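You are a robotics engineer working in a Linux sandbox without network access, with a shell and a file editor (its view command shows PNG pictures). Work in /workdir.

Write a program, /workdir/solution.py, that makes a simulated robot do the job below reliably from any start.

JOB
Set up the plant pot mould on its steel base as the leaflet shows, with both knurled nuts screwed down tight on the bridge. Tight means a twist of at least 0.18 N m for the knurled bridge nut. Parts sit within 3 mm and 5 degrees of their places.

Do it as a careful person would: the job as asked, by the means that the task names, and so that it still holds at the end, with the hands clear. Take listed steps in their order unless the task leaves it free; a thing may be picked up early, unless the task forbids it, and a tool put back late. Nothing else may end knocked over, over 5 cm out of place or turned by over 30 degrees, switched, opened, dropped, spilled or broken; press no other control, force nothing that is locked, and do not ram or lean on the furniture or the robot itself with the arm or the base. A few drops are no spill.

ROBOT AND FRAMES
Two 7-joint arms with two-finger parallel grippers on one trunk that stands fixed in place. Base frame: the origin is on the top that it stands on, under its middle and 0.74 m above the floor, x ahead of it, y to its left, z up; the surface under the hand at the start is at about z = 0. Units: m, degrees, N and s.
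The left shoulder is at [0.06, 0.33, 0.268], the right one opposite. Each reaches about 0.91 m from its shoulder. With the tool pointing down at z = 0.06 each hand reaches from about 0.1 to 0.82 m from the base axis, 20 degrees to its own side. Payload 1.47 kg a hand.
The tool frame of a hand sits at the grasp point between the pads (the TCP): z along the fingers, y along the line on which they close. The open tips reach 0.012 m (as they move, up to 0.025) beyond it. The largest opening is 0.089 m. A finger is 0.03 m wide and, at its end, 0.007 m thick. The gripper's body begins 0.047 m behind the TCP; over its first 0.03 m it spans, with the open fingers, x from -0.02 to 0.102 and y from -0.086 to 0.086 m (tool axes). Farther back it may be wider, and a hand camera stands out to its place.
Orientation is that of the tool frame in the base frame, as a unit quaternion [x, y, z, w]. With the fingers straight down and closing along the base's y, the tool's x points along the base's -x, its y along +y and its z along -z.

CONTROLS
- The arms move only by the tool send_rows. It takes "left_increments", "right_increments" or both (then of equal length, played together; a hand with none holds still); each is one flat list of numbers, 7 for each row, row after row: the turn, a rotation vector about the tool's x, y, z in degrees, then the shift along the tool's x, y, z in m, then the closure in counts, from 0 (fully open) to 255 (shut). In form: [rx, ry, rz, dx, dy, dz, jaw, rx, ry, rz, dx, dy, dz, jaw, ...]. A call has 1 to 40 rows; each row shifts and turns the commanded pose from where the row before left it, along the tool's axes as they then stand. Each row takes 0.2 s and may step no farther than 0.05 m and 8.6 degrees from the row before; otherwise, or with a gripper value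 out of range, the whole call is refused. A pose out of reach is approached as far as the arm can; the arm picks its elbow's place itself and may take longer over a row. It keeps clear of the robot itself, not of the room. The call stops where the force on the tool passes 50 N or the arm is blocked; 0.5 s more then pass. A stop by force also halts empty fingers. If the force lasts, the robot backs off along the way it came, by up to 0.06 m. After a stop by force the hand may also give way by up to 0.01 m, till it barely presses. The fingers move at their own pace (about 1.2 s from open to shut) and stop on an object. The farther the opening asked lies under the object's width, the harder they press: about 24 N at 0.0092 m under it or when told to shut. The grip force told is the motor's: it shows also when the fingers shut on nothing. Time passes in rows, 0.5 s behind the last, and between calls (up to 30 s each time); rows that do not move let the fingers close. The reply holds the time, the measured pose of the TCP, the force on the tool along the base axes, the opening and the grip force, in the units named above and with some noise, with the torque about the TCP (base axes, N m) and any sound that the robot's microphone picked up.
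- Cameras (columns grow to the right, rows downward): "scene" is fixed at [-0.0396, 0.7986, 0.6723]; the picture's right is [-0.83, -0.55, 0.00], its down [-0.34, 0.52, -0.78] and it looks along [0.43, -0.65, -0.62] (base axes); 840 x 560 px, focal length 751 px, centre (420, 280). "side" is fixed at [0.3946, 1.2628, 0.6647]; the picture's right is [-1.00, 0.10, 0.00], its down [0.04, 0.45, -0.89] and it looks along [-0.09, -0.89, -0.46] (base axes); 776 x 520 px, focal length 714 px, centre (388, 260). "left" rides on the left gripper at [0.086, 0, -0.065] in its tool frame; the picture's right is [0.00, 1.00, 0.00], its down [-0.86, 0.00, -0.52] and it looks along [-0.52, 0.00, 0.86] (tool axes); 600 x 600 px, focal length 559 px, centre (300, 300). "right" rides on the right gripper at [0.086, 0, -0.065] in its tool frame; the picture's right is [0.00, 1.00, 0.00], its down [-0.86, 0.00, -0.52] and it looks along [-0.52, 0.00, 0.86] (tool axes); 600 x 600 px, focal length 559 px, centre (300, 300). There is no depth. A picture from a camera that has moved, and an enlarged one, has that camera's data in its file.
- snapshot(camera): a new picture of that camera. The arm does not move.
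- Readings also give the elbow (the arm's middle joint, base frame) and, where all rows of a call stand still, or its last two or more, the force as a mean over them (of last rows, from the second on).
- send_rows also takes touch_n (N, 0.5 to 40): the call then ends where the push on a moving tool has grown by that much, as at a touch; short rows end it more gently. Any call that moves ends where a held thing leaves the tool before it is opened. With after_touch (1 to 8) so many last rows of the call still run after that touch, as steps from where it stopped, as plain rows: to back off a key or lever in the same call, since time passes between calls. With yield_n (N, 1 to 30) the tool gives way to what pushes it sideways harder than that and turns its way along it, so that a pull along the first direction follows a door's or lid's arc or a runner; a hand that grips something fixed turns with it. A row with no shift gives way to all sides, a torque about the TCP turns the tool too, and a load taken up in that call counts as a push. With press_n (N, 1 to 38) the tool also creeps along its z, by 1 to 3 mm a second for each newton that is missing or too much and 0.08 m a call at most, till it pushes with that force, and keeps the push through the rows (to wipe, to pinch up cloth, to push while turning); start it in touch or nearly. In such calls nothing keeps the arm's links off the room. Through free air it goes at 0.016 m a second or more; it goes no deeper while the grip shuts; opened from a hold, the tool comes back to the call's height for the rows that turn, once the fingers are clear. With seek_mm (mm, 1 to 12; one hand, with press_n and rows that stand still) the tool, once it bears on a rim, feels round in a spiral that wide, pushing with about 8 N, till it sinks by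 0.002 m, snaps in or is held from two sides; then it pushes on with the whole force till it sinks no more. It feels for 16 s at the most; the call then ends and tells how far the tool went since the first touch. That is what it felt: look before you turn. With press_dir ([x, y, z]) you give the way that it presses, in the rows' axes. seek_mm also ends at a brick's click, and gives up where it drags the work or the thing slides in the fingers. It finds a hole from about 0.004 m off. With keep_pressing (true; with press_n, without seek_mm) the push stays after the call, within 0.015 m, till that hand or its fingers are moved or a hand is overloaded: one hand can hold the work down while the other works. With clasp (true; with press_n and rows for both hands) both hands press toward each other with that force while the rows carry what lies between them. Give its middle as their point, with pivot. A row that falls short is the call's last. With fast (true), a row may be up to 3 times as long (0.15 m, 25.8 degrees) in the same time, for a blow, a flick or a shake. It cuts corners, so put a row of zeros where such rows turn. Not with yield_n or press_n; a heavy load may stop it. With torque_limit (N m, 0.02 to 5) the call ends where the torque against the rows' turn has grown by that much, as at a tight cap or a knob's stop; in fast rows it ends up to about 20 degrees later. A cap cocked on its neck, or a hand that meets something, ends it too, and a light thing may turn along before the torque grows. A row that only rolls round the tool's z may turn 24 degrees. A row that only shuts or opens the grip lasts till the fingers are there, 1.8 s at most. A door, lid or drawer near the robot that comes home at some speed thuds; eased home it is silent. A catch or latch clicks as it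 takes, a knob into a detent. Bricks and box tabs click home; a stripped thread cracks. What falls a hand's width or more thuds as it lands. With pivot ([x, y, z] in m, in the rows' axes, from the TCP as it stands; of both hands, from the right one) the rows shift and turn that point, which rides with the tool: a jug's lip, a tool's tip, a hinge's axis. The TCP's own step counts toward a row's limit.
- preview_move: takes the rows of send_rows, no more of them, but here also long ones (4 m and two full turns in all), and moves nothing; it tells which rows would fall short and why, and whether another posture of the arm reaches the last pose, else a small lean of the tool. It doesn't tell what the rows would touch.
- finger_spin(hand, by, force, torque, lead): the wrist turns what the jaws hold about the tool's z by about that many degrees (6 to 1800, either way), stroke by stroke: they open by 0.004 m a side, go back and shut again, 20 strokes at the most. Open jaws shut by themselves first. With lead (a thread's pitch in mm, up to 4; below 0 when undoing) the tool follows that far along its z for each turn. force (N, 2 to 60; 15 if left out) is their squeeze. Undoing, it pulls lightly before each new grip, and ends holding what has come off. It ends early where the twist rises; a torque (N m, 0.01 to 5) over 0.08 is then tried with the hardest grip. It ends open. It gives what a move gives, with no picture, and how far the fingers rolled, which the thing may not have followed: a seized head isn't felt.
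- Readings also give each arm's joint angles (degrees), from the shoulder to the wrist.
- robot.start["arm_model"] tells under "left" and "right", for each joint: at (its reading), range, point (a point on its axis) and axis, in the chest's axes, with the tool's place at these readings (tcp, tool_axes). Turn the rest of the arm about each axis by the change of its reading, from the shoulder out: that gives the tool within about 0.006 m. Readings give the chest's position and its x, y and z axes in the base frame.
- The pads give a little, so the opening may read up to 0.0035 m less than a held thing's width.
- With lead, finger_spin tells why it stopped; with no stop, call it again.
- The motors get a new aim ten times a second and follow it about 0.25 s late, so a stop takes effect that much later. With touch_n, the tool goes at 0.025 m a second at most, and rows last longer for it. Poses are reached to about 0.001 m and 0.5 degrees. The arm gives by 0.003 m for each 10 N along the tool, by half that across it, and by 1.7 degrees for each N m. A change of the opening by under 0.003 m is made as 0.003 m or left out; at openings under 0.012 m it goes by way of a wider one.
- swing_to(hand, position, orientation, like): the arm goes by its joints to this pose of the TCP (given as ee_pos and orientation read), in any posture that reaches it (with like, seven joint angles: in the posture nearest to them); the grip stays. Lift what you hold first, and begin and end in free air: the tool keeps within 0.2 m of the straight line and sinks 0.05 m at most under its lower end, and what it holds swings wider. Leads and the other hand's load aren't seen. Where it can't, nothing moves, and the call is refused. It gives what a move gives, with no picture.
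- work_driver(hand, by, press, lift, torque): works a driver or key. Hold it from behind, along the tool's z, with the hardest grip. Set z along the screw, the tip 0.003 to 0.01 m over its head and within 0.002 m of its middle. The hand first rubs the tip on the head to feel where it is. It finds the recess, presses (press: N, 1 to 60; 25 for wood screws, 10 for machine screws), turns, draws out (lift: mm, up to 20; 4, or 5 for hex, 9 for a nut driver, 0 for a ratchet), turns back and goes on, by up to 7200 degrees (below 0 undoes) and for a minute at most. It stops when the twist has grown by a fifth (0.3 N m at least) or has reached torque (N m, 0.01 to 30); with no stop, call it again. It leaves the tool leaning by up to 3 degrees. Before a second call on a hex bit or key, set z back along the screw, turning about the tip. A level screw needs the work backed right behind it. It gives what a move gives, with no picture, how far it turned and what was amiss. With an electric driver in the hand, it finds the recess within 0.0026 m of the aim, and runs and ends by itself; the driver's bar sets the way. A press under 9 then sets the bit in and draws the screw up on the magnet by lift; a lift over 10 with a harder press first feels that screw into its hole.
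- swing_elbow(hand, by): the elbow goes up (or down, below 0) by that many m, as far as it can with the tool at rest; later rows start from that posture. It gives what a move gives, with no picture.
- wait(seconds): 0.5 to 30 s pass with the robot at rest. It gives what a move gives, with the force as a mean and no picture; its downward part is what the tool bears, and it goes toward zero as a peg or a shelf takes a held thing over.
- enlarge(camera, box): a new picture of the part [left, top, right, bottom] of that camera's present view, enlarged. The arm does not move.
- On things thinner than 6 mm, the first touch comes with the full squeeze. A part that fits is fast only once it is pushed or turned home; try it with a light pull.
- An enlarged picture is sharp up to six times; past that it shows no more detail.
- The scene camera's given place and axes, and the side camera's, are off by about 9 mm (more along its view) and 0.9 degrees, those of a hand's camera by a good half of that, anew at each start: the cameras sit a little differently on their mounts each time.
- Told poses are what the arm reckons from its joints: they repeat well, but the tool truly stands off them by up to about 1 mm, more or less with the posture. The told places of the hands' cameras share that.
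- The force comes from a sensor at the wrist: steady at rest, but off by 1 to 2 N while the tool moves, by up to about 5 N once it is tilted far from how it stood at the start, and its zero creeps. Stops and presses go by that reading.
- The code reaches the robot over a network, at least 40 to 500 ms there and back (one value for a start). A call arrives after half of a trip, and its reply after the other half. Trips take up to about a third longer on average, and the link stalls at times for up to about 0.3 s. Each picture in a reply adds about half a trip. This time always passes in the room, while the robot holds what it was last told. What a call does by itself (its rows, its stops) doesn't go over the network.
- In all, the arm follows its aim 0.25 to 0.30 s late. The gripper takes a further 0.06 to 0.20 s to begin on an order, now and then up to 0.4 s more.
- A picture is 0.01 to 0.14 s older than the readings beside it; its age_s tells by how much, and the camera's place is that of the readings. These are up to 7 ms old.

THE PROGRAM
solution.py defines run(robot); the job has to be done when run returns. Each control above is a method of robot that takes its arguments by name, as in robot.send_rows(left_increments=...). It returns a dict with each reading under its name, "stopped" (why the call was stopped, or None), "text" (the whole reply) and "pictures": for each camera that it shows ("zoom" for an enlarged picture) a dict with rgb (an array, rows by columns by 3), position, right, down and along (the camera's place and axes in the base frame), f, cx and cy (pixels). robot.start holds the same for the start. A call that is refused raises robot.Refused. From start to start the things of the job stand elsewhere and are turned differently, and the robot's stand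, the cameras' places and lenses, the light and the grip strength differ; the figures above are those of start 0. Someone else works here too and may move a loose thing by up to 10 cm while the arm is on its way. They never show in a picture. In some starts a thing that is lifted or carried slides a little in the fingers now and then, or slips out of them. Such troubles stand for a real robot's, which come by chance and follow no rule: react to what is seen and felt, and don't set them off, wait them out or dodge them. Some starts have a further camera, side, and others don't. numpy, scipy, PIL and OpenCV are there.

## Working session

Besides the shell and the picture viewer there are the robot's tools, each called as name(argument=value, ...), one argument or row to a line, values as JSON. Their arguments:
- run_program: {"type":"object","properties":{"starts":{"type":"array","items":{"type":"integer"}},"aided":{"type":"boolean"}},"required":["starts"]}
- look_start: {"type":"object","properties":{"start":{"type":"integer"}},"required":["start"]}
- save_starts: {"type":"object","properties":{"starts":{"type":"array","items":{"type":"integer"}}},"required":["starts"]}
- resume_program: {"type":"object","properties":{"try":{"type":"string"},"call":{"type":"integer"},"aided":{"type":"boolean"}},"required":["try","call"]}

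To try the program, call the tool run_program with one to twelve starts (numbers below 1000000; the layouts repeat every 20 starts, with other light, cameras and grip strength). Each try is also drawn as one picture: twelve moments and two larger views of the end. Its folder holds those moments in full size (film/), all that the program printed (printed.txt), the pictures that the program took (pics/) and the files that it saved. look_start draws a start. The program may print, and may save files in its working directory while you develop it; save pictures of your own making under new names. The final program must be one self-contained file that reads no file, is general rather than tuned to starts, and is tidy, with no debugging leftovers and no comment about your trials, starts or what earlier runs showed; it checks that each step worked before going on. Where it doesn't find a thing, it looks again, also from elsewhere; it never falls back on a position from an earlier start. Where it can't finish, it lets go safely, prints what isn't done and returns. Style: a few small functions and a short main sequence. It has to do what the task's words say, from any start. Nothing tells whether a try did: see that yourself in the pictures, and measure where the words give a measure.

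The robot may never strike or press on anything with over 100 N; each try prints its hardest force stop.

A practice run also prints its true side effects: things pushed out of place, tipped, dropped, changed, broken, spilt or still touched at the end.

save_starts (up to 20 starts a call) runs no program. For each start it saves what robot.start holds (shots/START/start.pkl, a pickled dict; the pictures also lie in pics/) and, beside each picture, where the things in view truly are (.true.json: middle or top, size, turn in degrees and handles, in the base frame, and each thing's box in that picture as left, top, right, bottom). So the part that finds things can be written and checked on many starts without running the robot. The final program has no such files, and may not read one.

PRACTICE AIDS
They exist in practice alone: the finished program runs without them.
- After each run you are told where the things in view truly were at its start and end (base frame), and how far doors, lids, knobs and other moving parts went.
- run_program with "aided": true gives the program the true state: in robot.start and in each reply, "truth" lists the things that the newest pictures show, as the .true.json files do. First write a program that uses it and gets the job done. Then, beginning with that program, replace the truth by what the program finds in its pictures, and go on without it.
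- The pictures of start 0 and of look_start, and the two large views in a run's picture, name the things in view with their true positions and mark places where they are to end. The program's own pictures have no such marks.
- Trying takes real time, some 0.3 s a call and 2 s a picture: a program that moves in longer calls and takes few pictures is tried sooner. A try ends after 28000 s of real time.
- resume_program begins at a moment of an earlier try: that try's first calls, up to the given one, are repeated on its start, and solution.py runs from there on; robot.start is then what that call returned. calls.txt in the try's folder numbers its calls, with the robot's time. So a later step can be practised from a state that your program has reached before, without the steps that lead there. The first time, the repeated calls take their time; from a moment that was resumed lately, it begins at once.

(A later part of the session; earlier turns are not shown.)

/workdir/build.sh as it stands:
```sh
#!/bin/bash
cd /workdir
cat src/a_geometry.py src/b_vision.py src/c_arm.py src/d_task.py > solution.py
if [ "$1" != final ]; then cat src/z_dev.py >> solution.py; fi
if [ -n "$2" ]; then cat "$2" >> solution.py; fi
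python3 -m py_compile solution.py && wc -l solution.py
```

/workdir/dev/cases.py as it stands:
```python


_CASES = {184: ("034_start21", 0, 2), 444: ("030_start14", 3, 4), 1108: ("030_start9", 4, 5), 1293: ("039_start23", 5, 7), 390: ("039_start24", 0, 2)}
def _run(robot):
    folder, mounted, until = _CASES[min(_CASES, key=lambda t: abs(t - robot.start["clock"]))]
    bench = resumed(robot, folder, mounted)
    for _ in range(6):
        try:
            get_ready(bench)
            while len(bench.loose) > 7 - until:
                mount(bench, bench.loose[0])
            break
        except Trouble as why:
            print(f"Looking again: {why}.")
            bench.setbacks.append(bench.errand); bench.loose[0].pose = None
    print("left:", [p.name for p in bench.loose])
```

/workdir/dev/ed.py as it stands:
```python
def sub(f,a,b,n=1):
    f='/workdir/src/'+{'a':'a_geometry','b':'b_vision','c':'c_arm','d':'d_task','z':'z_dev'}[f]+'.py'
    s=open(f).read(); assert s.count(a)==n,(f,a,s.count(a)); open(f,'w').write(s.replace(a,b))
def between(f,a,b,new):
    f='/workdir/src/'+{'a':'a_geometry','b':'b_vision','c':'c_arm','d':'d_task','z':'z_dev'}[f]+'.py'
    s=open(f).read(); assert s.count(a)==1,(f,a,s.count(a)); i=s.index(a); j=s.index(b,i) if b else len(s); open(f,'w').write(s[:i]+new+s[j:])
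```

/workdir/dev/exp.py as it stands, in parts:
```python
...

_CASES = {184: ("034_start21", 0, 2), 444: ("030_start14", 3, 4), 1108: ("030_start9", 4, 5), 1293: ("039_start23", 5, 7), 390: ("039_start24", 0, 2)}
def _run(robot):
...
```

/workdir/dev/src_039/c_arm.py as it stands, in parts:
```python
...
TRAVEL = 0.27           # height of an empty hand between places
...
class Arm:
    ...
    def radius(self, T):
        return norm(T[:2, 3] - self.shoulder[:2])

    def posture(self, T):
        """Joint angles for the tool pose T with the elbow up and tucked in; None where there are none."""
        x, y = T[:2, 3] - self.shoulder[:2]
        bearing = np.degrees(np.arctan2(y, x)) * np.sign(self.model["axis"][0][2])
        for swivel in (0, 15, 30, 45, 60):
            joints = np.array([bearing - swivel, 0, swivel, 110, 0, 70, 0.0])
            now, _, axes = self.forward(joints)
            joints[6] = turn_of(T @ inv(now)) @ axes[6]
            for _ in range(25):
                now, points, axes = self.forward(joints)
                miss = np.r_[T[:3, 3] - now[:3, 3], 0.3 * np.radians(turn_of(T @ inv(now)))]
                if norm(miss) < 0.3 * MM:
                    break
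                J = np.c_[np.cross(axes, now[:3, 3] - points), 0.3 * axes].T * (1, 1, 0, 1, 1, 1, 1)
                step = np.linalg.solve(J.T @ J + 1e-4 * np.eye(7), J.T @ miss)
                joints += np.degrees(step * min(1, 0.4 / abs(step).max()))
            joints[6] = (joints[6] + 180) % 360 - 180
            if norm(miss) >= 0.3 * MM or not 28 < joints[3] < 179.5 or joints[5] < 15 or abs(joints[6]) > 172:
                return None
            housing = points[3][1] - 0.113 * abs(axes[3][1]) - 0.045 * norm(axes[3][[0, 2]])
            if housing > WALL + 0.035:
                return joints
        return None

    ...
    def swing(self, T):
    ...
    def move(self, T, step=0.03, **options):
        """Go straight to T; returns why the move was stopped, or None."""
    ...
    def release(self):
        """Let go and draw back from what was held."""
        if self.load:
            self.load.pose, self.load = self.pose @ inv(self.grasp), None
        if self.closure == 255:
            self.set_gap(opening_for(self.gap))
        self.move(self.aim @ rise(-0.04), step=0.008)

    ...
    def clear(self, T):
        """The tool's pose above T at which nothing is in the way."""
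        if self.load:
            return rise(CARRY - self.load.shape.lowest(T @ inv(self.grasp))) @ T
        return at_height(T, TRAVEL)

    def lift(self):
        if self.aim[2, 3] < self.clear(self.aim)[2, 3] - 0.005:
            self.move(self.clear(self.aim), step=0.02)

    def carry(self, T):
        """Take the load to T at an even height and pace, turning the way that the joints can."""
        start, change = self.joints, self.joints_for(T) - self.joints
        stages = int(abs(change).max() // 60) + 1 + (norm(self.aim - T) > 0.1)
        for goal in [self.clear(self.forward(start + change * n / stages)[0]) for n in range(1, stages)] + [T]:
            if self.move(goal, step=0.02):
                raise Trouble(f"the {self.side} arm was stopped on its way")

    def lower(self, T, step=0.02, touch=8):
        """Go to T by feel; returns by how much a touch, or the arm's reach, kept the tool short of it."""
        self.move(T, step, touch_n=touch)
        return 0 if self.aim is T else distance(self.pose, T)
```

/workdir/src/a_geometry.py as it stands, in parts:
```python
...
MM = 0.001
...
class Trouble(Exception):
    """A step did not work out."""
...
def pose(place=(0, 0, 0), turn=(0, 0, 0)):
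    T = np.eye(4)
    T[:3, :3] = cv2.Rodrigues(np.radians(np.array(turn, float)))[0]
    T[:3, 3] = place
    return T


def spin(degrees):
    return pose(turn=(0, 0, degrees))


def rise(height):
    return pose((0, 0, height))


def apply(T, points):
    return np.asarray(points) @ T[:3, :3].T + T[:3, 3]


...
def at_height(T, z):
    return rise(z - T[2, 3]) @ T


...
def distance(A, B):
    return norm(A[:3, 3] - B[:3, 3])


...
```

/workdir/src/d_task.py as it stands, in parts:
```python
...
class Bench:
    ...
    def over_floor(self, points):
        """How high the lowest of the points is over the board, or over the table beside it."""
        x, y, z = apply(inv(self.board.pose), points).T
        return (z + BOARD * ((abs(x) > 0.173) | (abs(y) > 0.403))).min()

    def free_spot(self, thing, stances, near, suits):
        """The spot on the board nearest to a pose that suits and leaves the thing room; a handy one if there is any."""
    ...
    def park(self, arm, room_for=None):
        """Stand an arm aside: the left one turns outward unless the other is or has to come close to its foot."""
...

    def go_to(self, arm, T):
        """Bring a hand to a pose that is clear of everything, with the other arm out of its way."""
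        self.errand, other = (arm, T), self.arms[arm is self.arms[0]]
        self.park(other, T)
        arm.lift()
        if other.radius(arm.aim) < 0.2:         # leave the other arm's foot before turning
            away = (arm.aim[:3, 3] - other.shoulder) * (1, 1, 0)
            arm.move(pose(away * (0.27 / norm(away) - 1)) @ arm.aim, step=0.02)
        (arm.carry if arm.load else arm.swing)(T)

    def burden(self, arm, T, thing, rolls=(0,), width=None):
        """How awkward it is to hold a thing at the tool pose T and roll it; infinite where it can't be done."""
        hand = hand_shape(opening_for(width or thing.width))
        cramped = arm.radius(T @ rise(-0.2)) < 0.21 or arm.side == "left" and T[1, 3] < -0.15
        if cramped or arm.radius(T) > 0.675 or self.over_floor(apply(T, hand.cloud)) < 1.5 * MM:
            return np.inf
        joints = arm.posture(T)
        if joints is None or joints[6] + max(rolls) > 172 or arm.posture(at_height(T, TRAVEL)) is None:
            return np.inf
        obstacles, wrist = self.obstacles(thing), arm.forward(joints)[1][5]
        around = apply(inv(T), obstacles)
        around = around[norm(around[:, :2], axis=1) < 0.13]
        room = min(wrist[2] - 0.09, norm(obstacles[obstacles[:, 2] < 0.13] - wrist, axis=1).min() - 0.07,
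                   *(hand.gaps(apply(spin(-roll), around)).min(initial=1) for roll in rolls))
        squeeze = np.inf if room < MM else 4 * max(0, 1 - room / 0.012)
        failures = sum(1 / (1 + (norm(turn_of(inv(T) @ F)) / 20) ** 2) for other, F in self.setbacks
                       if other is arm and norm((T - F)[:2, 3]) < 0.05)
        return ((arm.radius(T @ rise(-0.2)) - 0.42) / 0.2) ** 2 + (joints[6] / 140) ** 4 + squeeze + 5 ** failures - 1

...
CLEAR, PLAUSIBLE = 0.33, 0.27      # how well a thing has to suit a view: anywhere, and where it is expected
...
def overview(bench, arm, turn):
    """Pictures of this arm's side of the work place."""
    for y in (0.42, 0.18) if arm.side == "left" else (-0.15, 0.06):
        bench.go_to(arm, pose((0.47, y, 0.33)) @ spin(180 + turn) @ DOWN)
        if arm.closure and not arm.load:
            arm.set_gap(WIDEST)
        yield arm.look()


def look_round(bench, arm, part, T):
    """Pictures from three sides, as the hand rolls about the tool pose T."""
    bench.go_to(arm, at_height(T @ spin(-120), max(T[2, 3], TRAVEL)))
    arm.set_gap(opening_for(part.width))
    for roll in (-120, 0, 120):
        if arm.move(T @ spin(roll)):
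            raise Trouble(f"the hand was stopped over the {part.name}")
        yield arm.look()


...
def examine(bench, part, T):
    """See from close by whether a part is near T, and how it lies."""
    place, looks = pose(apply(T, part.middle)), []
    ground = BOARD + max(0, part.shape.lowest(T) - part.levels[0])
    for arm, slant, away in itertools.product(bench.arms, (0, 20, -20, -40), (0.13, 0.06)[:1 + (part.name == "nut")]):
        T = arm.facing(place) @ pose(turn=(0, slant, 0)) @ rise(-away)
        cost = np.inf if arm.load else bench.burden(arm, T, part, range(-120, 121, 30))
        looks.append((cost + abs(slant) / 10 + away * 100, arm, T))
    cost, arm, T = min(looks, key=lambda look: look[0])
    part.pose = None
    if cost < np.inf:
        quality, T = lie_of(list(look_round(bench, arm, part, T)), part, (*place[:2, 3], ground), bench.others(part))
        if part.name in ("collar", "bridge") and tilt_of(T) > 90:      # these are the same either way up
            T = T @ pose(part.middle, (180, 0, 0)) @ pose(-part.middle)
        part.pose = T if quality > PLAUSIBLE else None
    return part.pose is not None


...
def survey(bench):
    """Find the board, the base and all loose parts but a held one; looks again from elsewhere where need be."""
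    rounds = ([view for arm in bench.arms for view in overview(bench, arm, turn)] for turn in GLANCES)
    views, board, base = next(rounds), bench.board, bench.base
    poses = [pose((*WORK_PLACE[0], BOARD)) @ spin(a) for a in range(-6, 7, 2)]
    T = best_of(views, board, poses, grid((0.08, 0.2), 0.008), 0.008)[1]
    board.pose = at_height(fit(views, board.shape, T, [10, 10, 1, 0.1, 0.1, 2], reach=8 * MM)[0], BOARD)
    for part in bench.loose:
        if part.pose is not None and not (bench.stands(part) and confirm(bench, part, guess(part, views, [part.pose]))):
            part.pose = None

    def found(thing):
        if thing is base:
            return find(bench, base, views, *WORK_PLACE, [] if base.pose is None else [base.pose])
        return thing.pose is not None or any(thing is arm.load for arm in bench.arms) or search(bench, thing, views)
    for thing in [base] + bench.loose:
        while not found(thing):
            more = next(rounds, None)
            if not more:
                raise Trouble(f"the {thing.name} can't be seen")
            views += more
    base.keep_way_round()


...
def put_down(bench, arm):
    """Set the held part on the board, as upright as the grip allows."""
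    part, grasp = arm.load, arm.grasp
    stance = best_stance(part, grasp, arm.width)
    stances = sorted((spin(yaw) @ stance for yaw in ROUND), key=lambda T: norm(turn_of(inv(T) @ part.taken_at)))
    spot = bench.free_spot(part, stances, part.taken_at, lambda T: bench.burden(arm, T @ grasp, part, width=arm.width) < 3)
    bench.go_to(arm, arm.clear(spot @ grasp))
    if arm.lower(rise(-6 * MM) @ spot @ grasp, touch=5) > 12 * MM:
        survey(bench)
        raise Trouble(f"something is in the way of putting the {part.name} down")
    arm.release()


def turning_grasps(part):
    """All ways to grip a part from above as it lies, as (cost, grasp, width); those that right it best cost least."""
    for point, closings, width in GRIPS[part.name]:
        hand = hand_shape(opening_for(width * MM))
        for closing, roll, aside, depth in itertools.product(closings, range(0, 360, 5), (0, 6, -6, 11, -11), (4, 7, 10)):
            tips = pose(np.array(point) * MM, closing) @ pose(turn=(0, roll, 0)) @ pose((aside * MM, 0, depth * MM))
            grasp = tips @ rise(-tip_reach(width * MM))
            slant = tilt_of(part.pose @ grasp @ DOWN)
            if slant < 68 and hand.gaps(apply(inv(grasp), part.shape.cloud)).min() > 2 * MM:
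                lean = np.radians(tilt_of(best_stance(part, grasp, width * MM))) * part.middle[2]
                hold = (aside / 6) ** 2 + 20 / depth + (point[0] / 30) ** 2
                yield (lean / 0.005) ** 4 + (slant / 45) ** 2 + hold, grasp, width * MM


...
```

```bash
cd /workdir/dev; python3 - <<'E'
from ed import *
between('d','''    def go_to(self, arm, T):''','''    def burden(''','''    def go_to(self, arm, T):
        """Bring a hand to a pose that is clear of everything, or near it, with the other arm out of its way."""
        self.errand, other = (arm, T), self.arms[arm is self.arms[0]]
        self.park(other, T)
        arm.lift()
        if other.radius(arm.aim) < 0.2:         # leave the other arm's foot before turning
            arm.move(other.beyond(arm.aim, 0.27), step=0.02)
        if arm.load:
            arm.carry(T)
        else:
            arm.swing(other.beyond(T, 0.19))

''')
sub('c','''    def posture(self, T):''','''    def beyond(self, T, radius):
        """The pose T, pushed out to this radius if it lies nearer to the arm's foot."""
        return pose((T[:3, 3] - self.shoulder) * (1, 1, 0) * max(0, radius / self.radius(T) - 1)) @ T

    def posture(self, T):''')
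between('d','''    spot = bench.free_spot(part, stances, part.taken_at''','''def turning_grasps''','''    blocked = []

    def suits(T):
        return all(distance(T, spot) > 0.08 for spot in blocked) and bench.burden(arm, T @ grasp, part, width=arm.width) < 3
    for early in (12 * MM, 40 * MM):            # if it touches early at two spots, it has swung in the fingers
        spot = bench.free_spot(part, stances, part.taken_at, suits)
        bench.go_to(arm, arm.clear(spot @ grasp))
        if arm.lower(rise(-6 * MM) @ spot @ grasp, touch=5) < early:
            return arm.release()
        blocked.append(spot)
    raise Trouble(f"something is in the way of putting the {part.name} down")


''')
sub('d','''        if arm.closure and not arm.load:''','''        if arm.closure:''')
sub('d','''        cost = np.inf if arm.load else bench.burden(arm, T, part, range(-120, 121, 30))
        looks.append((cost + abs(slant) / 10 + away * 100, arm, T))''','''        looks.append((bench.burden(arm, T, part, range(-120, 121, 30)) + abs(slant) / 10 + away * 100, arm, T))''')
sub('d','''        part.pose = T if quality > PLAUSIBLE else None
''','''        sunk = np.clip(-bench.over_floor(apply(T, part.shape.corners)), 0, 1.5 * MM)
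        part.pose = rise(sunk) @ T if quality > CLEAR else None
''')
sub('d','''all loose parts but a held one; looks''','''all loose parts; looks''')
sub('d','''thing.pose is not None or any(thing is arm.load for arm in bench.arms) or search''','''thing.pose is not None or search''')
sub('d','''    bench.go_to(arm, at_height(T @ spin(-120), max(T[2, 3], TRAVEL)))''','''    bench.go_to(arm, at_height(T @ spin(-120), max(T[2, 3], TRAVEL)))''')
E
cd ..; ./build.sh dev; grep -n "def facing" -A5 src/c_arm.py; grep -n "facing(" src/d_task.py; for t in 910 912 3135 2181 2108; do :; done; grep -n " 91[0-3]\.[0-9] s" runs/044_start27/calls.txt; grep -n " 313[3-7]\.[0-9] s\| 21\(0[6-9]\|10\)\.[0-9] s" runs/044_start25/calls.txt; grep -n " 73[3-6]\.[0-9] s" runs/044_start27/calls.txt
```

```text
1404 solution.py
138:    def facing(self, T, nearest=0.0):
139-        """The same for the place of T, or as near to it as that radius allows."""
140-        x, y = T[:2, 3] - self.shoulder[:2]
141-        return self.over(max(np.hypot(x, y), nearest), np.degrees(np.arctan2(y, x)), T[2, 3])
142-
143-    def clear(self, T):
239:        T = arm.facing(place) @ pose(turn=(0, slant, 0)) @ rise(-away)
289:    middle = arm.facing(part.pose, 0.25)
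515:    holds = [(arm, arm.facing(upright(nut.pose) @ nut.grasps[0])) for arm in bench.arms]
346:346 910.3 s send_rows
347:347 912.2 s send_rows
807:807 2107.9 s send_rows
808:808 2109.8 s send_rows
1133:1133 3133.6 s send_rows
1134:1134 3135.0 s send_rows
1135:1135 3136.7 s send_rows
291:291 733.0 s send_rows
292:292 734.0 s send_rows
293:293 735.8 s send_rows
```

```bash
cd /workdir; sed -i 's/390: ("039_start24", 0, 2)/390: ("039_start24", 0, 2), 734: ("044_start27", 2, 3), 3135: ("044_start25", 6, 7), 2110: ("044_start25", 5, 6)/' dev/cases.py; cat dev/resume.py dev/cases.py > dev/exp.py; ./build.sh dev dev/exp.py
```

```text
1452 solution.py
```

resume_program(
  try="044_start27",
  call=292,
)

```text
start 27: the program ran to its end; ended at 1331 s after 187 calls; force stops 0; side effects: pm half0 was dropped, not set down; pm half1 was dropped, not set down; picture: runs/045_start27/film.png
truly, at the start (base frame, m): steel mould base middle [0.269, 0.017, 0.063], turned -69.0 degrees; silicone mould half middle [0.279, 0.206, 0.037], turned -70.0 degrees; silicone mould half middle [0.279, -0.174, 0.037], turned 75.0 degrees; clamping collar middle [0.357, 0.351, 0.017], turned 131.0 degrees; pot core middle [0.359, -0.292, 0.05], turned 81.0 degrees; core bridge middle [0.429, 0.016, 0.025], turned -90.0 degrees; knurled bridge nut middle [0.492, -0.043, 0.016], turned -105.0 degrees; knurled bridge nut middle [0.436, -0.292, 0.016], turned -8.0 degrees; pot mould leaflet middle [0.625, 0.137, 0.133], turned -90.0 degrees; pot mould work board middle [0.339, 0.016, 0.01], turned -90.0 degrees
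truly, at the end (base frame, m): steel mould base middle [0.269, 0.017, 0.063], turned -69.0 degrees; silicone mould half middle [0.252, 0.011, 0.047], turned 111.0 degrees; silicone mould half middle [0.285, 0.024, 0.047], turned -69.0 degrees; clamping collar middle [0.268, 0.018, 0.061], turned 111.0 degrees; pot core middle [0.359, -0.292, 0.05], turned 81.0 degrees; core bridge middle [0.429, 0.016, 0.025], turned -90.0 degrees; knurled bridge nut middle [0.492, -0.043, 0.016], turned -105.0 degrees; knurled bridge nut middle [0.436, -0.292, 0.016], turned -8.0 degrees; pot mould work board middle [0.339, 0.016, 0.01], turned -90.0 degrees; pot mould leaflet middle [0.625, 0.137, 0.133], turned -90.0 degrees
[1026s] Looking again: the collar isn't in the fingers.
[1331s] left: ['core', 'bridge', 'nut', 'nut']
```

resume_program(
  try="044_start25",
  call=1134,
)

```text
start 25: the program ran to its end; ended at 3286 s after 55 calls; force stops 0; side effects: pm bridge was dropped, not set down; pm nut0 was dropped, not set down; picture: runs/046_start25/film.png
truly, at the start (base frame, m): steel mould base middle [0.217, 0.148, 0.063], turned 80.0 degrees; silicone mould half middle [0.279, 0.306, 0.037], turned -70.0 degrees; silicone mould half middle [0.279, -0.074, 0.037], turned 75.0 degrees; clamping collar middle [0.409, 0.421, 0.017], turned -80.0 degrees; pot core middle [0.343, -0.223, 0.05], turned 28.0 degrees; core bridge middle [0.429, 0.116, 0.025], turned -90.0 degrees; knurled bridge nut middle [0.345, -0.019, 0.016], turned 61.0 degrees; knurled bridge nut middle [0.46, -0.113, 0.016], turned 38.0 degrees; pot mould work board middle [0.339, 0.116, 0.01], turned -90.0 degrees; pot mould leaflet middle [0.626, 0.094, 0.133],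 turned -90.0 degrees
truly, at the end (base frame, m): steel mould base middle [0.215, 0.128, 0.063], turned 82.0 degrees; silicone mould half middle [0.196, 0.13, 0.047], turned 82.0 degrees; silicone mould half middle [0.233, 0.125, 0.047], turned -98.0 degrees; clamping collar middle [0.214, 0.128, 0.061], turned -98.0 degrees; pot core middle [0.211, 0.129, 0.072], turned 11.0 degrees; core bridge middle [0.206, 0.129, 0.103], turned -92.0 degrees; knurled bridge nut middle [0.218, 0.037, 0.032], turned 61.0 degrees; knurled bridge nut middle [0.225, 0.202, 0.117], turned 171.0 degrees; pot mould work board middle [0.339, 0.116, 0.01], turned -90.0 degrees; pot mould leaflet middle [0.626, 0.094, 0.133], turned -90.0 degrees
[3286s] left: []
```

```bash
cd /workdir; grep "## " runs/045_start27/log.txt | cut -c1-200; grep -v "  fit v\|settle" runs/045_start27/log.txt | awk -F'[[s]' '($2>=900 && $2<=1030)' | cut -c1-300
```

```text
[794s 577r] ## lie v5 collar q 0.08 middle [250.2   9.6  41. ] up [-0.38  0.17  0.91] tilt 25 lowest 10.8
[844s 640r] ## lie v8 collar q 0.88 middle [264.   27.1  70.5] up [-0.39  0.    0.92] tilt 23 lowest 41.7
[881s 672r] ## take collar right 0.082
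[883s 707r] ## spot collar [338. 165.  15.] tilt 7
[924s 799r] ## spot collar [ 319. -164.   15.] tilt 7
[987s 856r] ## lie v11 collar q 0.85 middle [ 316.6 -164.1   17.2] up [-0.  0.  1.] tilt 0 lowest 9.1
[1014s 873r] ## take collar right 0.082
[1026s 883r] ## SAY Looking again: the collar isn't in the fingers.
[1090s 958r] ## lie v20 collar q 0.03 middle [266.8  -5.4  51.1] up [0.21 0.43 0.88] tilt 29 lowest 19.3
[1120s 987r] ## lie v23 collar q 0.01 middle [229.6 -47.2  45.8] up [0.08 0.32 0.94] tilt 19 lowest 22.4
[1170s 1050r] ## lie v26 collar q 0.89 middle [297.6 -20.8 109.6] up [-0.44  0.2   0.87] tilt 29 lowest 75.8
[1193s 1067r] ## take collar left 0.082
[1195s 1098r] ## spot collar [ 348. -144.   15.] tilt 7
[1259s 1167r] ## lie v29 collar q 0.87 middle [ 346.  -144.7   17.2] up [ 0. -0.  1.] tilt 0 lowest 9.2
[1291s 1186r] ## take collar left 0.082
[1327s 1239r] ## in collar True (0, 0) [ 0.5  0.4 -0.  -0.2  0.5 -0.1]
[1331s 1244r] ## SAY left: ['core', 'bridge', 'nut', 'nut']
[915s 748r]   right at [263.4  26.9 178. ] yaw -69.2 tilt [2.33 0.76] F [-0.8 -0.5 -1. ] gap 82.0 J [56, -9, 3, 136, 3, 52, -53] ['head pan, tilt: [0.7, 61.3]']
[916s 750r]   right at [297.8  98.  170.2] yaw -64.5 tilt [8.8  5.99] F [-0.4 -0.4 -0.7] gap 82.0 J [55, 5, 2, 123, 13, 49, -66] ['head pan, tilt: [0.7, 61.3]']
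[918s 751r]   right at [338. 165. 163.] yaw -60.2 tilt [15.72  8.98] F [-0.5 -0.3 -0.2] gap 82.0 J [55, 17, 1, 109, 22, 48, -78] ['head pan, tilt: [0.7, 61.3]']
[924s 757r]   right at [338.5 164.2  38.2] yaw -60.3 tilt [15.62  9.02] F [-0.2 -0.6 -0.6] gap 82.0 J [52, 30, 5, 113, 26, 32, -85] ['head pan, tilt: [0.7, 61.3]', "stopped in row 8 (right hand): the force on the tool changed by as much as was asked; the commanded pose now lies on the row's line, as
[924s 799r] ## spot collar [ 319. -164.   15.] tilt 7
[956s 822r]   right at [339.  164.4 163.8] yaw -60.3 tilt [15.62  9.02] F [-0.4 -0.4 -0.8] gap 82.0 J [52, 17, 4, 109, 20, 48, -77] ['head pan, tilt: [0.7, 61.3]']
[957s 824r]   right at [361.8  48.6 167.9] yaw -39.8 tilt [ 9.65 10.44] F [-0.6 -0.5 -0.5] gap 82.0 J [43, 7, 2, 120, 17, 55, -104] ['head pan, tilt: [0.7, 61.3]']
[959s 826r]   right at [354.  -63.4 167.4] yaw -19.9 tilt [ 3.97 13.29] F [-0.5 -0.4 -0.4] gap 82.0 J [38, -3, -1, 130, 12, 62, -130] ['head pan, tilt: [0.7, 61.3]']
[961s 827r]   right at [ 319.4 -164.2  163.5] yaw -0.1 tilt [-0.21 18.06] F [-0.4 -0.3 -0.5] gap 82.0 J [37, -14, -10, 141, 6, 69, -155] ['head pan, tilt: [0.7, 61.3]']
[967s 833r]   right at [ 320.5 -164.5   33.7] yaw -0.1 tilt [-0.21 18.06] F [-0.3 -0.9  0.8] gap 82.0 J [37, 4, -9, 148, 13, 45, -162] ['head pan, tilt: [0.7, 61.3]', "stopped in row 8 (right hand): the force on the tool changed by as much as was asked; the commanded pose now lies on the row's line,
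[968s 834r]   right at [ 319.7 -164.3   33.6] yaw -0.1 tilt [-0.21 18.06] F [-0.6 -0.5  0.2] gap 88.8 J [37, 4, -9, 148, 13, 45, -162] ['head pan, tilt: [0.7, 61.3]']
[970s 835r]   right at [ 332.4 -164.3   72.3] yaw -0.2 tilt [-0.08 18.06] F [-0.7 -0.4 -0.2] gap 88.8 J [36, 0, -10, 144, 10, 52, -160] ['head pan, tilt: [0.7, 61.3]']
[972s 836r]   right at [ 332.5 -164.7  270.6] yaw -0.1 tilt [-0.1  17.95] F [-0.7 -0.5 -0.2] gap 88.8 J [35, -17, -8, 126, 6, 87, -154] ['head pan, tilt: [0.7, 61.3]']
[974s 837r]   right at [ 319.  -164.4  269.5] yaw -27.5 tilt [-0.22  0.05] F [-0.6 -0.2 -0.1] gap 88.8 J [-7, -40, 31, 140, 19, 77, -139] ['head pan, tilt: [0.7, 61.3]']
[975s 838r]   right at [ 318.9 -164.2  270.1] yaw -27.5 tilt [-0.22  0.05] F [-0.6 -0.4 -0.1] gap 88.8 J [-7, -40, 30, 140, 19, 77, -139] ['head pan, tilt: [0.7, 61.3]']
[976s 839r]   right at [ 319.1 -164.3  158.8] yaw -27.7 tilt [-0.17  0.28] F [-0.8 -0.3 -0.2] gap 88.8 J [-6, -34, 38, 153, 24, 57, -139] ['head pan, tilt: [0.7, 61.3]']
[978s 839r]   right at [ 319.2 -164.3  159.2] yaw -27.5 tilt [-0.2   0.17] F [-0.6 -0.4  0.1] gap 88.8 J [-6, -34, 38, 154, 24, 57, -139] ['head pan, tilt: [0.7, 61.3]']
[978s 840r] view 11 right tool [ 319.2 -164.3  159.2] yaw -27.5 tilt [-0.2   0.17] gap 88.8
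[981s 842r]   right at [ 318.9 -164.6  159. ] yaw -147.2 tilt [ 0.03 -0.11] F [-0.6 -0.5  0. ] gap 88.8 J [-29, -50, 57, 152, 44, 68, -36] ['head pan, tilt: [0.7, 61.3]']
[982s 843r]   right at [ 318.8 -164.7  158.9] yaw -147.0 tilt [ 0.03 -0.11] F [-0.5 -0.3 -0.1] gap 88.8 J [-29, -50, 57, 152, 44, 68, -37] ['head pan, tilt: [0.7, 61.3]']
[982s 844r] view 12 right tool [ 318.8 -164.7  158.9] yaw -147.0 tilt [ 0.03 -0.11] gap 88.8
[986s 846r]   right at [ 319.1 -164.5  158.8] yaw 92.5 tilt [ 0.17 -0.16] F [-0.6 -0.5  0. ] gap 88.8 J [-44, -72, 63, 149, 59, 88, 70] ['head pan, tilt: [0.7, 61.3]']
[987s 847r]   right at [ 319.  -164.4  158.8] yaw 92.8 tilt [ 0.24 -0.08] F [-0.5 -0.5  0. ] gap 88.8 J [-44, -72, 63, 149, 59, 88, 70] ['head pan, tilt: [0.7, 61.3]']
[987s 848r] view 13 right tool [ 319.  -164.4  158.8] yaw 92.8 tilt [ 0.24 -0.08] gap 88.8
[987s 856r] ## lie v11 collar q 0.85 middle [ 316.6 -164.1   17.2] up [-0.  0.  1.] tilt 0 lowest 9.1
[998s 861r]   right at [ 319.7 -164.5  270.1] yaw 92.3 tilt [0.32 0.17] F [-0.4 -0.5 -0.1] gap 88.8 J [-48, -68, 49, 136, 45, 99, 73] ['head pan, tilt: [0.7, 61.3]']
[1000s 862r]   right at [ 316.4 -164.1  269.5] yaw -179.2 tilt [0.23 0.12] F [-0.6 -0.4  0.3] gap 88.8 J [-5, -40, 29, 140, 19, 77, 13] ['head pan, tilt: [0.7, 61.3]']
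[1000s 863r]   right at [ 316.3 -164.2  269.7] yaw -179.4 tilt [0.23 0.12] F [-0.4 -0.2  0.2] gap 88.8 J [-5, -40, 29, 140, 19, 77, 13] ['head pan, tilt: [0.7, 61.3]']
[1002s 863r]   right at [ 316.3 -164.2  269.7] yaw -179.4 tilt [0.23 0.12] F [-0.5 -0.3  0.2] gap 88.8 J [-5, -40, 29, 140, 19, 77, 13] ['head pan, tilt: [0.7, 61.3]']
[1002s 864r] view 14 right tool [ 316.3 -164.2  269.7] yaw -179.4 tilt [0.23 0.12] gap 88.8
[1011s 870r]   right at [ 316.6 -164.1   61.1] yaw -179.5 tilt [-0.34  0.11] F [-0.5 -0.6  0. ] gap 88.8 J [-8, -16, 45, 161, 21, 32, 18] ['head pan, tilt: [0.7, 61.3]']
[1012s 871r]   right at [ 316.6 -164.    61.3] yaw -179.4 tilt [-0.34 -0.  ] F [-0.6 -0.6  0.1] gap 88.8 J [-8, -16, 45, 161, 21, 32, 18] ['head pan, tilt: [0.7, 61.3]']
[1012s 871r] view 15 right tool [ 316.6 -164.    61.3] yaw -179.4 tilt [-0.34 -0.  ] gap 88.8
[1014s 873r]   right at [ 316.7 -164.6   26.2] yaw -179.5 tilt [0.23 0.12] F [-0.7 -0.3  0.1] gap 88.8 J [-13, -6, 49, 162, 12, 22, 24] ['head pan, tilt: [0.7, 61.3]']
[1014s 873r] ## take collar right 0.082
[1016s 875r]   right at [ 316.7 -164.5   26.5] yaw -179.5 tilt [0.23 0.12] F [-0.7 -0.2  0.6] gap 82.0 J [-13, -6, 49, 162, 12, 22, 24] ['head pan, tilt: [0.7, 61.3]']
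[1018s 877r]   right at [ 316.4 -165.1  162.1] yaw -179.5 tilt [0.23 0.12] F [-0.5 -0.5 -0.5] gap 82.0 J [-5, -35, 36, 154, 24, 58, 13] ['head pan, tilt: [0.7, 61.3]']
[1020s 879r]   right at [305.5 -98.6 165.2] yaw -141.3 tilt [3.21 0.88] F [-0.7 -0.5 -0.4] gap 82.0 J [6, -27, 34, 149, 22, 54, -14] ['head pan, tilt: [0.7, 61.3]']
[1022s 880r]   right at [288.9 -39.3 165.6] yaw -105.0 tilt [2.85 1.75] F [-0.6 -0.5 -0.6] gap 82.0 J [14, -19, 35, 144, 18, 52, -38] ['head pan, tilt: [0.7, 61.3]']
[1023s 881r]   right at [274.6  -3.7 164. ] yaw -81.4 tilt [0.9  1.04] F [-0.2  0.   0.3] gap 48.4 J [18, -13, 37, 139, 12, 52, -52] ['head pan, tilt: [0.7, 61.3]', 'stopped in row 4 (right hand): the held thing left the tool; the commanded pose is now the measured one']
[1024s 882r]   right at [275.1  -3.6 164.2] yaw -81.6 tilt [0.97 1.13] F [-0.7 -0.6  0.1] gap 62.0 J [18, -13, 37, 139, 12, 52, -52] ['head pan, tilt: [0.7, 61.3]']
[1026s 883r]   right at [275.2  -4.6 204. ] yaw -81.6 tilt [0.9  1.04] F [-0.8 -0.3 -0.2] gap 62.0 J [18, -17, 35, 135, 13, 59, -53] ['head pan, tilt: [0.7, 61.3]']
[1026s 883r] ## SAY Looking again: the collar isn't in the fingers.
[1028s 884r]   right at [275.3  -4.4 269.9] yaw -81.6 tilt [0.97 1.13] F [-0.5 -0.5  0.1] gap 62.0 J [19, -20, 32, 127, 13, 71, -53] ['head pan, tilt: [0.7, 61.3]']
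[1029s 885r]   right at [ 430.3 -330.8  329.8] yaw 179.7 tilt [0.23 0.11] F [-0.7 -0.3  0.2] gap 62.0 J [0, -21, 0, 121, 0, 80, 0] ['head pan, tilt: [0.7, 61.3]']
```

```bash
cd /workdir; cp -r src dev/src_046; ./build.sh dev
```

```text
1404 solution.py
```

run_program(
  starts=[26,28,30,31,32,44],
)

```text
start 26: the program ran to its end; ended at 879 s after 317 calls; force stops 0; side effects: none; picture: runs/047_start26/film.png
truly, at the start (base frame, m): steel mould base middle [0.211, 0.139, 0.063], turned -137.0 degrees; silicone mould half middle [0.279, 0.306, 0.037], turned -70.0 degrees; silicone mould half middle [0.279, -0.074, 0.037], turned 75.0 degrees; clamping collar middle [0.37, 0.422, 0.017], turned -15.0 degrees; pot core middle [0.505, -0.149, 0.05], turned 15.0 degrees; core bridge middle [0.429, 0.116, 0.025], turned -90.0 degrees; knurled bridge nut middle [0.49, -0.039, 0.016], turned -164.0 degrees; knurled bridge nut middle [0.426, -0.185, 0.016], turned -91.0 degrees; pot mould leaflet middle [0.638, 0.154, 0.133], turned -90.0 degrees; pot mould work board middle [0.339, 0.116, 0.01], turned -90.0 degrees
truly, at the end (base frame, m): steel mould base middle [0.211, 0.134, 0.063], turned -137.0 degrees; silicone mould half middle [0.223, 0.121, 0.047], turned -137.0 degrees; silicone mould half middle [0.198, 0.148, 0.047], turned 43.0 degrees; clamping collar middle [0.211, 0.135, 0.061], turned -137.0 degrees; pot core middle [0.21, 0.134, 0.072], turned 58.0 degrees; core bridge middle [0.21, 0.134, 0.103], turned -137.0 degrees; knurled bridge nut middle [0.156, 0.082, 0.116], turned 156.0 degrees; knurled bridge nut middle [0.265, 0.186, 0.116], turned -43.0 degrees; pot mould leaflet middle [0.638, 0.154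, 0.133], turned -90.0 degrees; pot mould work board middle [0.339, 0.116, 0.01], turned -90.0 degrees
[879s] The mould is set up.

start 28: the program ran to its end; ended at 851 s after 315 calls; force stops 0; side effects: none; picture: runs/047_start28/film.png
truly, at the start (base frame, m): steel mould base middle [0.198, 0.185, 0.061], turned 5.0 degrees; silicone mould half middle [0.279, 0.306, 0.037], turned -70.0 degrees; silicone mould half middle [0.279, -0.074, 0.037], turned 75.0 degrees; clamping collar middle [0.412, 0.473, 0.017], turned -115.0 degrees; pot core middle [0.377, -0.116, 0.05], turned -19.0 degrees; core bridge middle [0.429, 0.116, 0.025], turned -90.0 degrees; knurled bridge nut middle [0.372, -0.037, 0.016], turned -7.0 degrees; knurled bridge nut middle [0.314, -0.205, 0.016], turned -164.0 degrees; pot mould work board middle [0.339, 0.116, 0.01], turned -90.0 degrees; pot mould leaflet middle [0.631, 0.111, 0.133], turned -88.0 degrees
truly, at the end (base frame, m): steel mould base middle [0.197, 0.107, 0.061], turned 19.0 degrees; silicone mould half middle [0.203, 0.089, 0.046], turned -161.0 degrees; silicone mould half middle [0.191, 0.123, 0.046], turned 19.0 degrees; clamping collar middle [0.196, 0.106, 0.06], turned -161.0 degrees; pot core middle [0.196, 0.107, 0.07], turned 30.0 degrees; core bridge middle [0.196, 0.107, 0.102], turned -161.0 degrees; knurled bridge nut middle [0.266, 0.131, 0.116], turned -61.0 degrees; knurled bridge nut middle [0.124, 0.082, 0.113], turned 142.0 degrees; pot mould leaflet middle [0.631, 0.111, 0.133], turned -88.0 degrees; pot mould work board middle [0.339, 0.116, 0.01], turned -90.0 degrees
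[851s] The mould is set up.

start 30: the program ran to its end; ended at 1155 s after 414 calls; force stops 0; side effects: none; picture: runs/047_start30/film.png
truly, at the start (base frame, m): steel mould base middle [0.247, 0.052, 0.063], turned 4.0 degrees; silicone mould half middle [0.279, 0.306, 0.037], turned -70.0 degrees; silicone mould half middle [0.279, -0.074, 0.037], turned 75.0 degrees; clamping collar middle [0.432, 0.453, 0.017], turned 127.0 degrees; pot core middle [0.399, -0.128, 0.05], turned 49.0 degrees; core bridge middle [0.429, 0.116, 0.025], turned -90.0 degrees; knurled bridge nut middle [0.415, -0.017, 0.016], turned 14.0 degrees; knurled bridge nut middle [0.504, -0.19, 0.016], turned 136.0 degrees; pot mould leaflet middle [0.624, 0.116, 0.133], turned -90.0 degrees; pot mould work board middle [0.339, 0.116, 0.01], turned -90.0 degrees
truly, at the end (base frame, m): steel mould base middle [0.247, 0.052, 0.063], turned 3.0 degrees; silicone mould half middle [0.246, 0.07, 0.047], turned 4.0 degrees; silicone mould half middle [0.248, 0.033, 0.047], turned -176.0 degrees; clamping collar middle [0.247, 0.051, 0.061], turned -176.0 degrees; pot core middle [0.247, 0.052, 0.072], turned 146.0 degrees; core bridge middle [0.248, 0.051, 0.103], turned 3.0 degrees; knurled bridge nut middle [0.172, 0.047, 0.116], turned 56.0 degrees; knurled bridge nut middle [0.322, 0.056, 0.116], turned 116.0 degrees
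[202s] Looking again: the half isn't in the fingers.
[477s] Looking again: the core isn't in the fingers.
[877s] Looking again: the nut isn't in the fingers.
[1155s] The mould is set up.

start 31: the program ran to its end; ended at 958 s after 321 calls; force stops 0; side effects: none; picture: runs/047_start31/film.png
truly, at the start (base frame, m): steel mould base middle [0.218, 0.166, 0.063], turned 36.0 degrees; silicone mould half middle [0.28, 0.331, 0.037], turned -70.0 degrees; silicone mould half middle [0.282, -0.049, 0.037], turned 75.0 degrees; clamping collar middle [0.357, 0.446, 0.017], turned -90.0 degrees; pot core middle [0.33, -0.138, 0.05], turned -135.0 degrees; core bridge middle [0.431, 0.142, 0.025], turned -90.0 degrees; knurled bridge nut middle [0.448, -0.031, 0.016], turned -90.0 degrees; knurled bridge nut middle [0.507, -0.145, 0.016], turned 41.0 degrees; pot mould work board middle [0.341, 0.141, 0.01], turned -90.0 degrees; pot mould leaflet middle [0.627, 0.149, 0.133], turned -90.0 degrees
truly, at the end (base frame, m): steel mould base middle [0.219, 0.153, 0.063], turned 36.0 degrees; silicone mould half middle [0.229, 0.138, 0.047], turned -144.0 degrees; silicone mould half middle [0.208, 0.168, 0.047], turned 36.0 degrees; clamping collar middle [0.219, 0.153, 0.061], turned -144.0 degrees; pot core middle [0.218, 0.154, 0.072], turned -98.0 degrees; core bridge middle [0.219, 0.153, 0.103], turned 36.0 degrees; knurled bridge nut middle [0.279, 0.197, 0.116], turned -137.0 degrees; knurled bridge nut middle [0.158, 0.109, 0.116], turned -170.0 degrees; pot mould leaflet middle [0.627, 0.149, 0.133], turned -90.0 degrees; pot mould work board middle [0.341, 0.141, 0.01], turned -90.0 degrees
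[958s] The mould is set up.

start 32: the program ran to its end; ended at 950 s after 326 calls; force stops 0; side effects: none; picture: runs/047_start32/film.png
truly, at the start (base frame, m): steel mould base middle [0.249, 0.145, 0.063], turned 76.0 degrees; silicone mould half middle [0.279, 0.306, 0.037], turned -70.0 degrees; silicone mould half middle [0.279, -0.074, 0.037], turned 75.0 degrees; clamping collar middle [0.435, 0.425, 0.017], turned -14.0 degrees; pot core middle [0.47, -0.153, 0.05], turned -68.0 degrees; core bridge middle [0.429, 0.116, 0.025], turned -90.0 degrees; knurled bridge nut middle [0.374, -0.057, 0.016], turned 104.0 degrees; knurled bridge nut middle [0.397, -0.213, 0.016], turned -155.0 degrees; pot mould work board middle [0.339, 0.116, 0.01], turned -90.0 degrees; pot mould leaflet middle [0.629, 0.135, 0.133], turned -89.0 degrees
truly, at the end (base frame, m): steel mould base middle [0.249, 0.145, 0.063], turned 76.0 degrees; silicone mould half middle [0.266, 0.141, 0.047], turned -104.0 degrees; silicone mould half middle [0.231, 0.15, 0.047], turned 76.0 degrees; clamping collar middle [0.249, 0.145, 0.061], turned -104.0 degrees; pot core middle [0.249, 0.145, 0.072], turned -23.0 degrees; core bridge middle [0.249, 0.145, 0.103], turned -104.0 degrees; knurled bridge nut middle [0.23, 0.073, 0.116], turned 155.0 degrees; knurled bridge nut middle [0.267, 0.218, 0.116], turned -104.0 degrees; pot mould leaflet middle [0.629, 0.135, 0.133], turned -89.0 degrees; pot mould work board middle [0.339, 0.116, 0.01], turned -90.0 degrees
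[197s] Looking again: the half isn't in the fingers.
[950s] The mould is set up.

start 44: the program ran to its end; ended at 844 s after 318 calls; force stops 0; side effects: none; picture: runs/047_start44/film.png
truly, at the start (base frame, m): steel mould base middle [0.189, 0.138, 0.063], turned -80.0 degrees; silicone mould half middle [0.279, 0.306, 0.037], turned -70.0 degrees; silicone mould half middle [0.279, -0.074, 0.037], turned 75.0 degrees; clamping collar middle [0.46, 0.41, 0.017], turned 161.0 degrees; pot core middle [0.431, -0.19, 0.05], turned 102.0 degrees; core bridge middle [0.429, 0.116, 0.025], turned -90.0 degrees; knurled bridge nut middle [0.472, -0.101, 0.016], turned 38.0 degrees; knurled bridge nut middle [0.314, -0.242, 0.016], turned -136.0 degrees; pot mould work board middle [0.339, 0.116, 0.01], turned -90.0 degrees; pot mould leaflet middle [0.624, 0.116, 0.133], turned -90.0 degrees
truly, at the end (base frame, m): steel mould base middle [0.189, 0.124, 0.063], turned -80.0 degrees; silicone mould half middle [0.206, 0.127, 0.047], turned -80.0 degrees; silicone mould half middle [0.171, 0.121, 0.047], turned 100.0 degrees; clamping collar middle [0.189, 0.124, 0.061], turned 100.0 degrees; pot core middle [0.188, 0.125, 0.072], turned 141.0 degrees; core bridge middle [0.188, 0.125, 0.103], turned -80.0 degrees; knurled bridge nut middle [0.201, 0.05, 0.117], turned 88.0 degrees; knurled bridge nut middle [0.176, 0.198, 0.116], turned -88.0 degrees; pot mould leaflet middle [0.624, 0.116, 0.133], turned -90.0 degrees; pot mould work board middle [0.339, 0.116, 0.01], turned -90.0 degrees
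[844s] The mould is set up.
```

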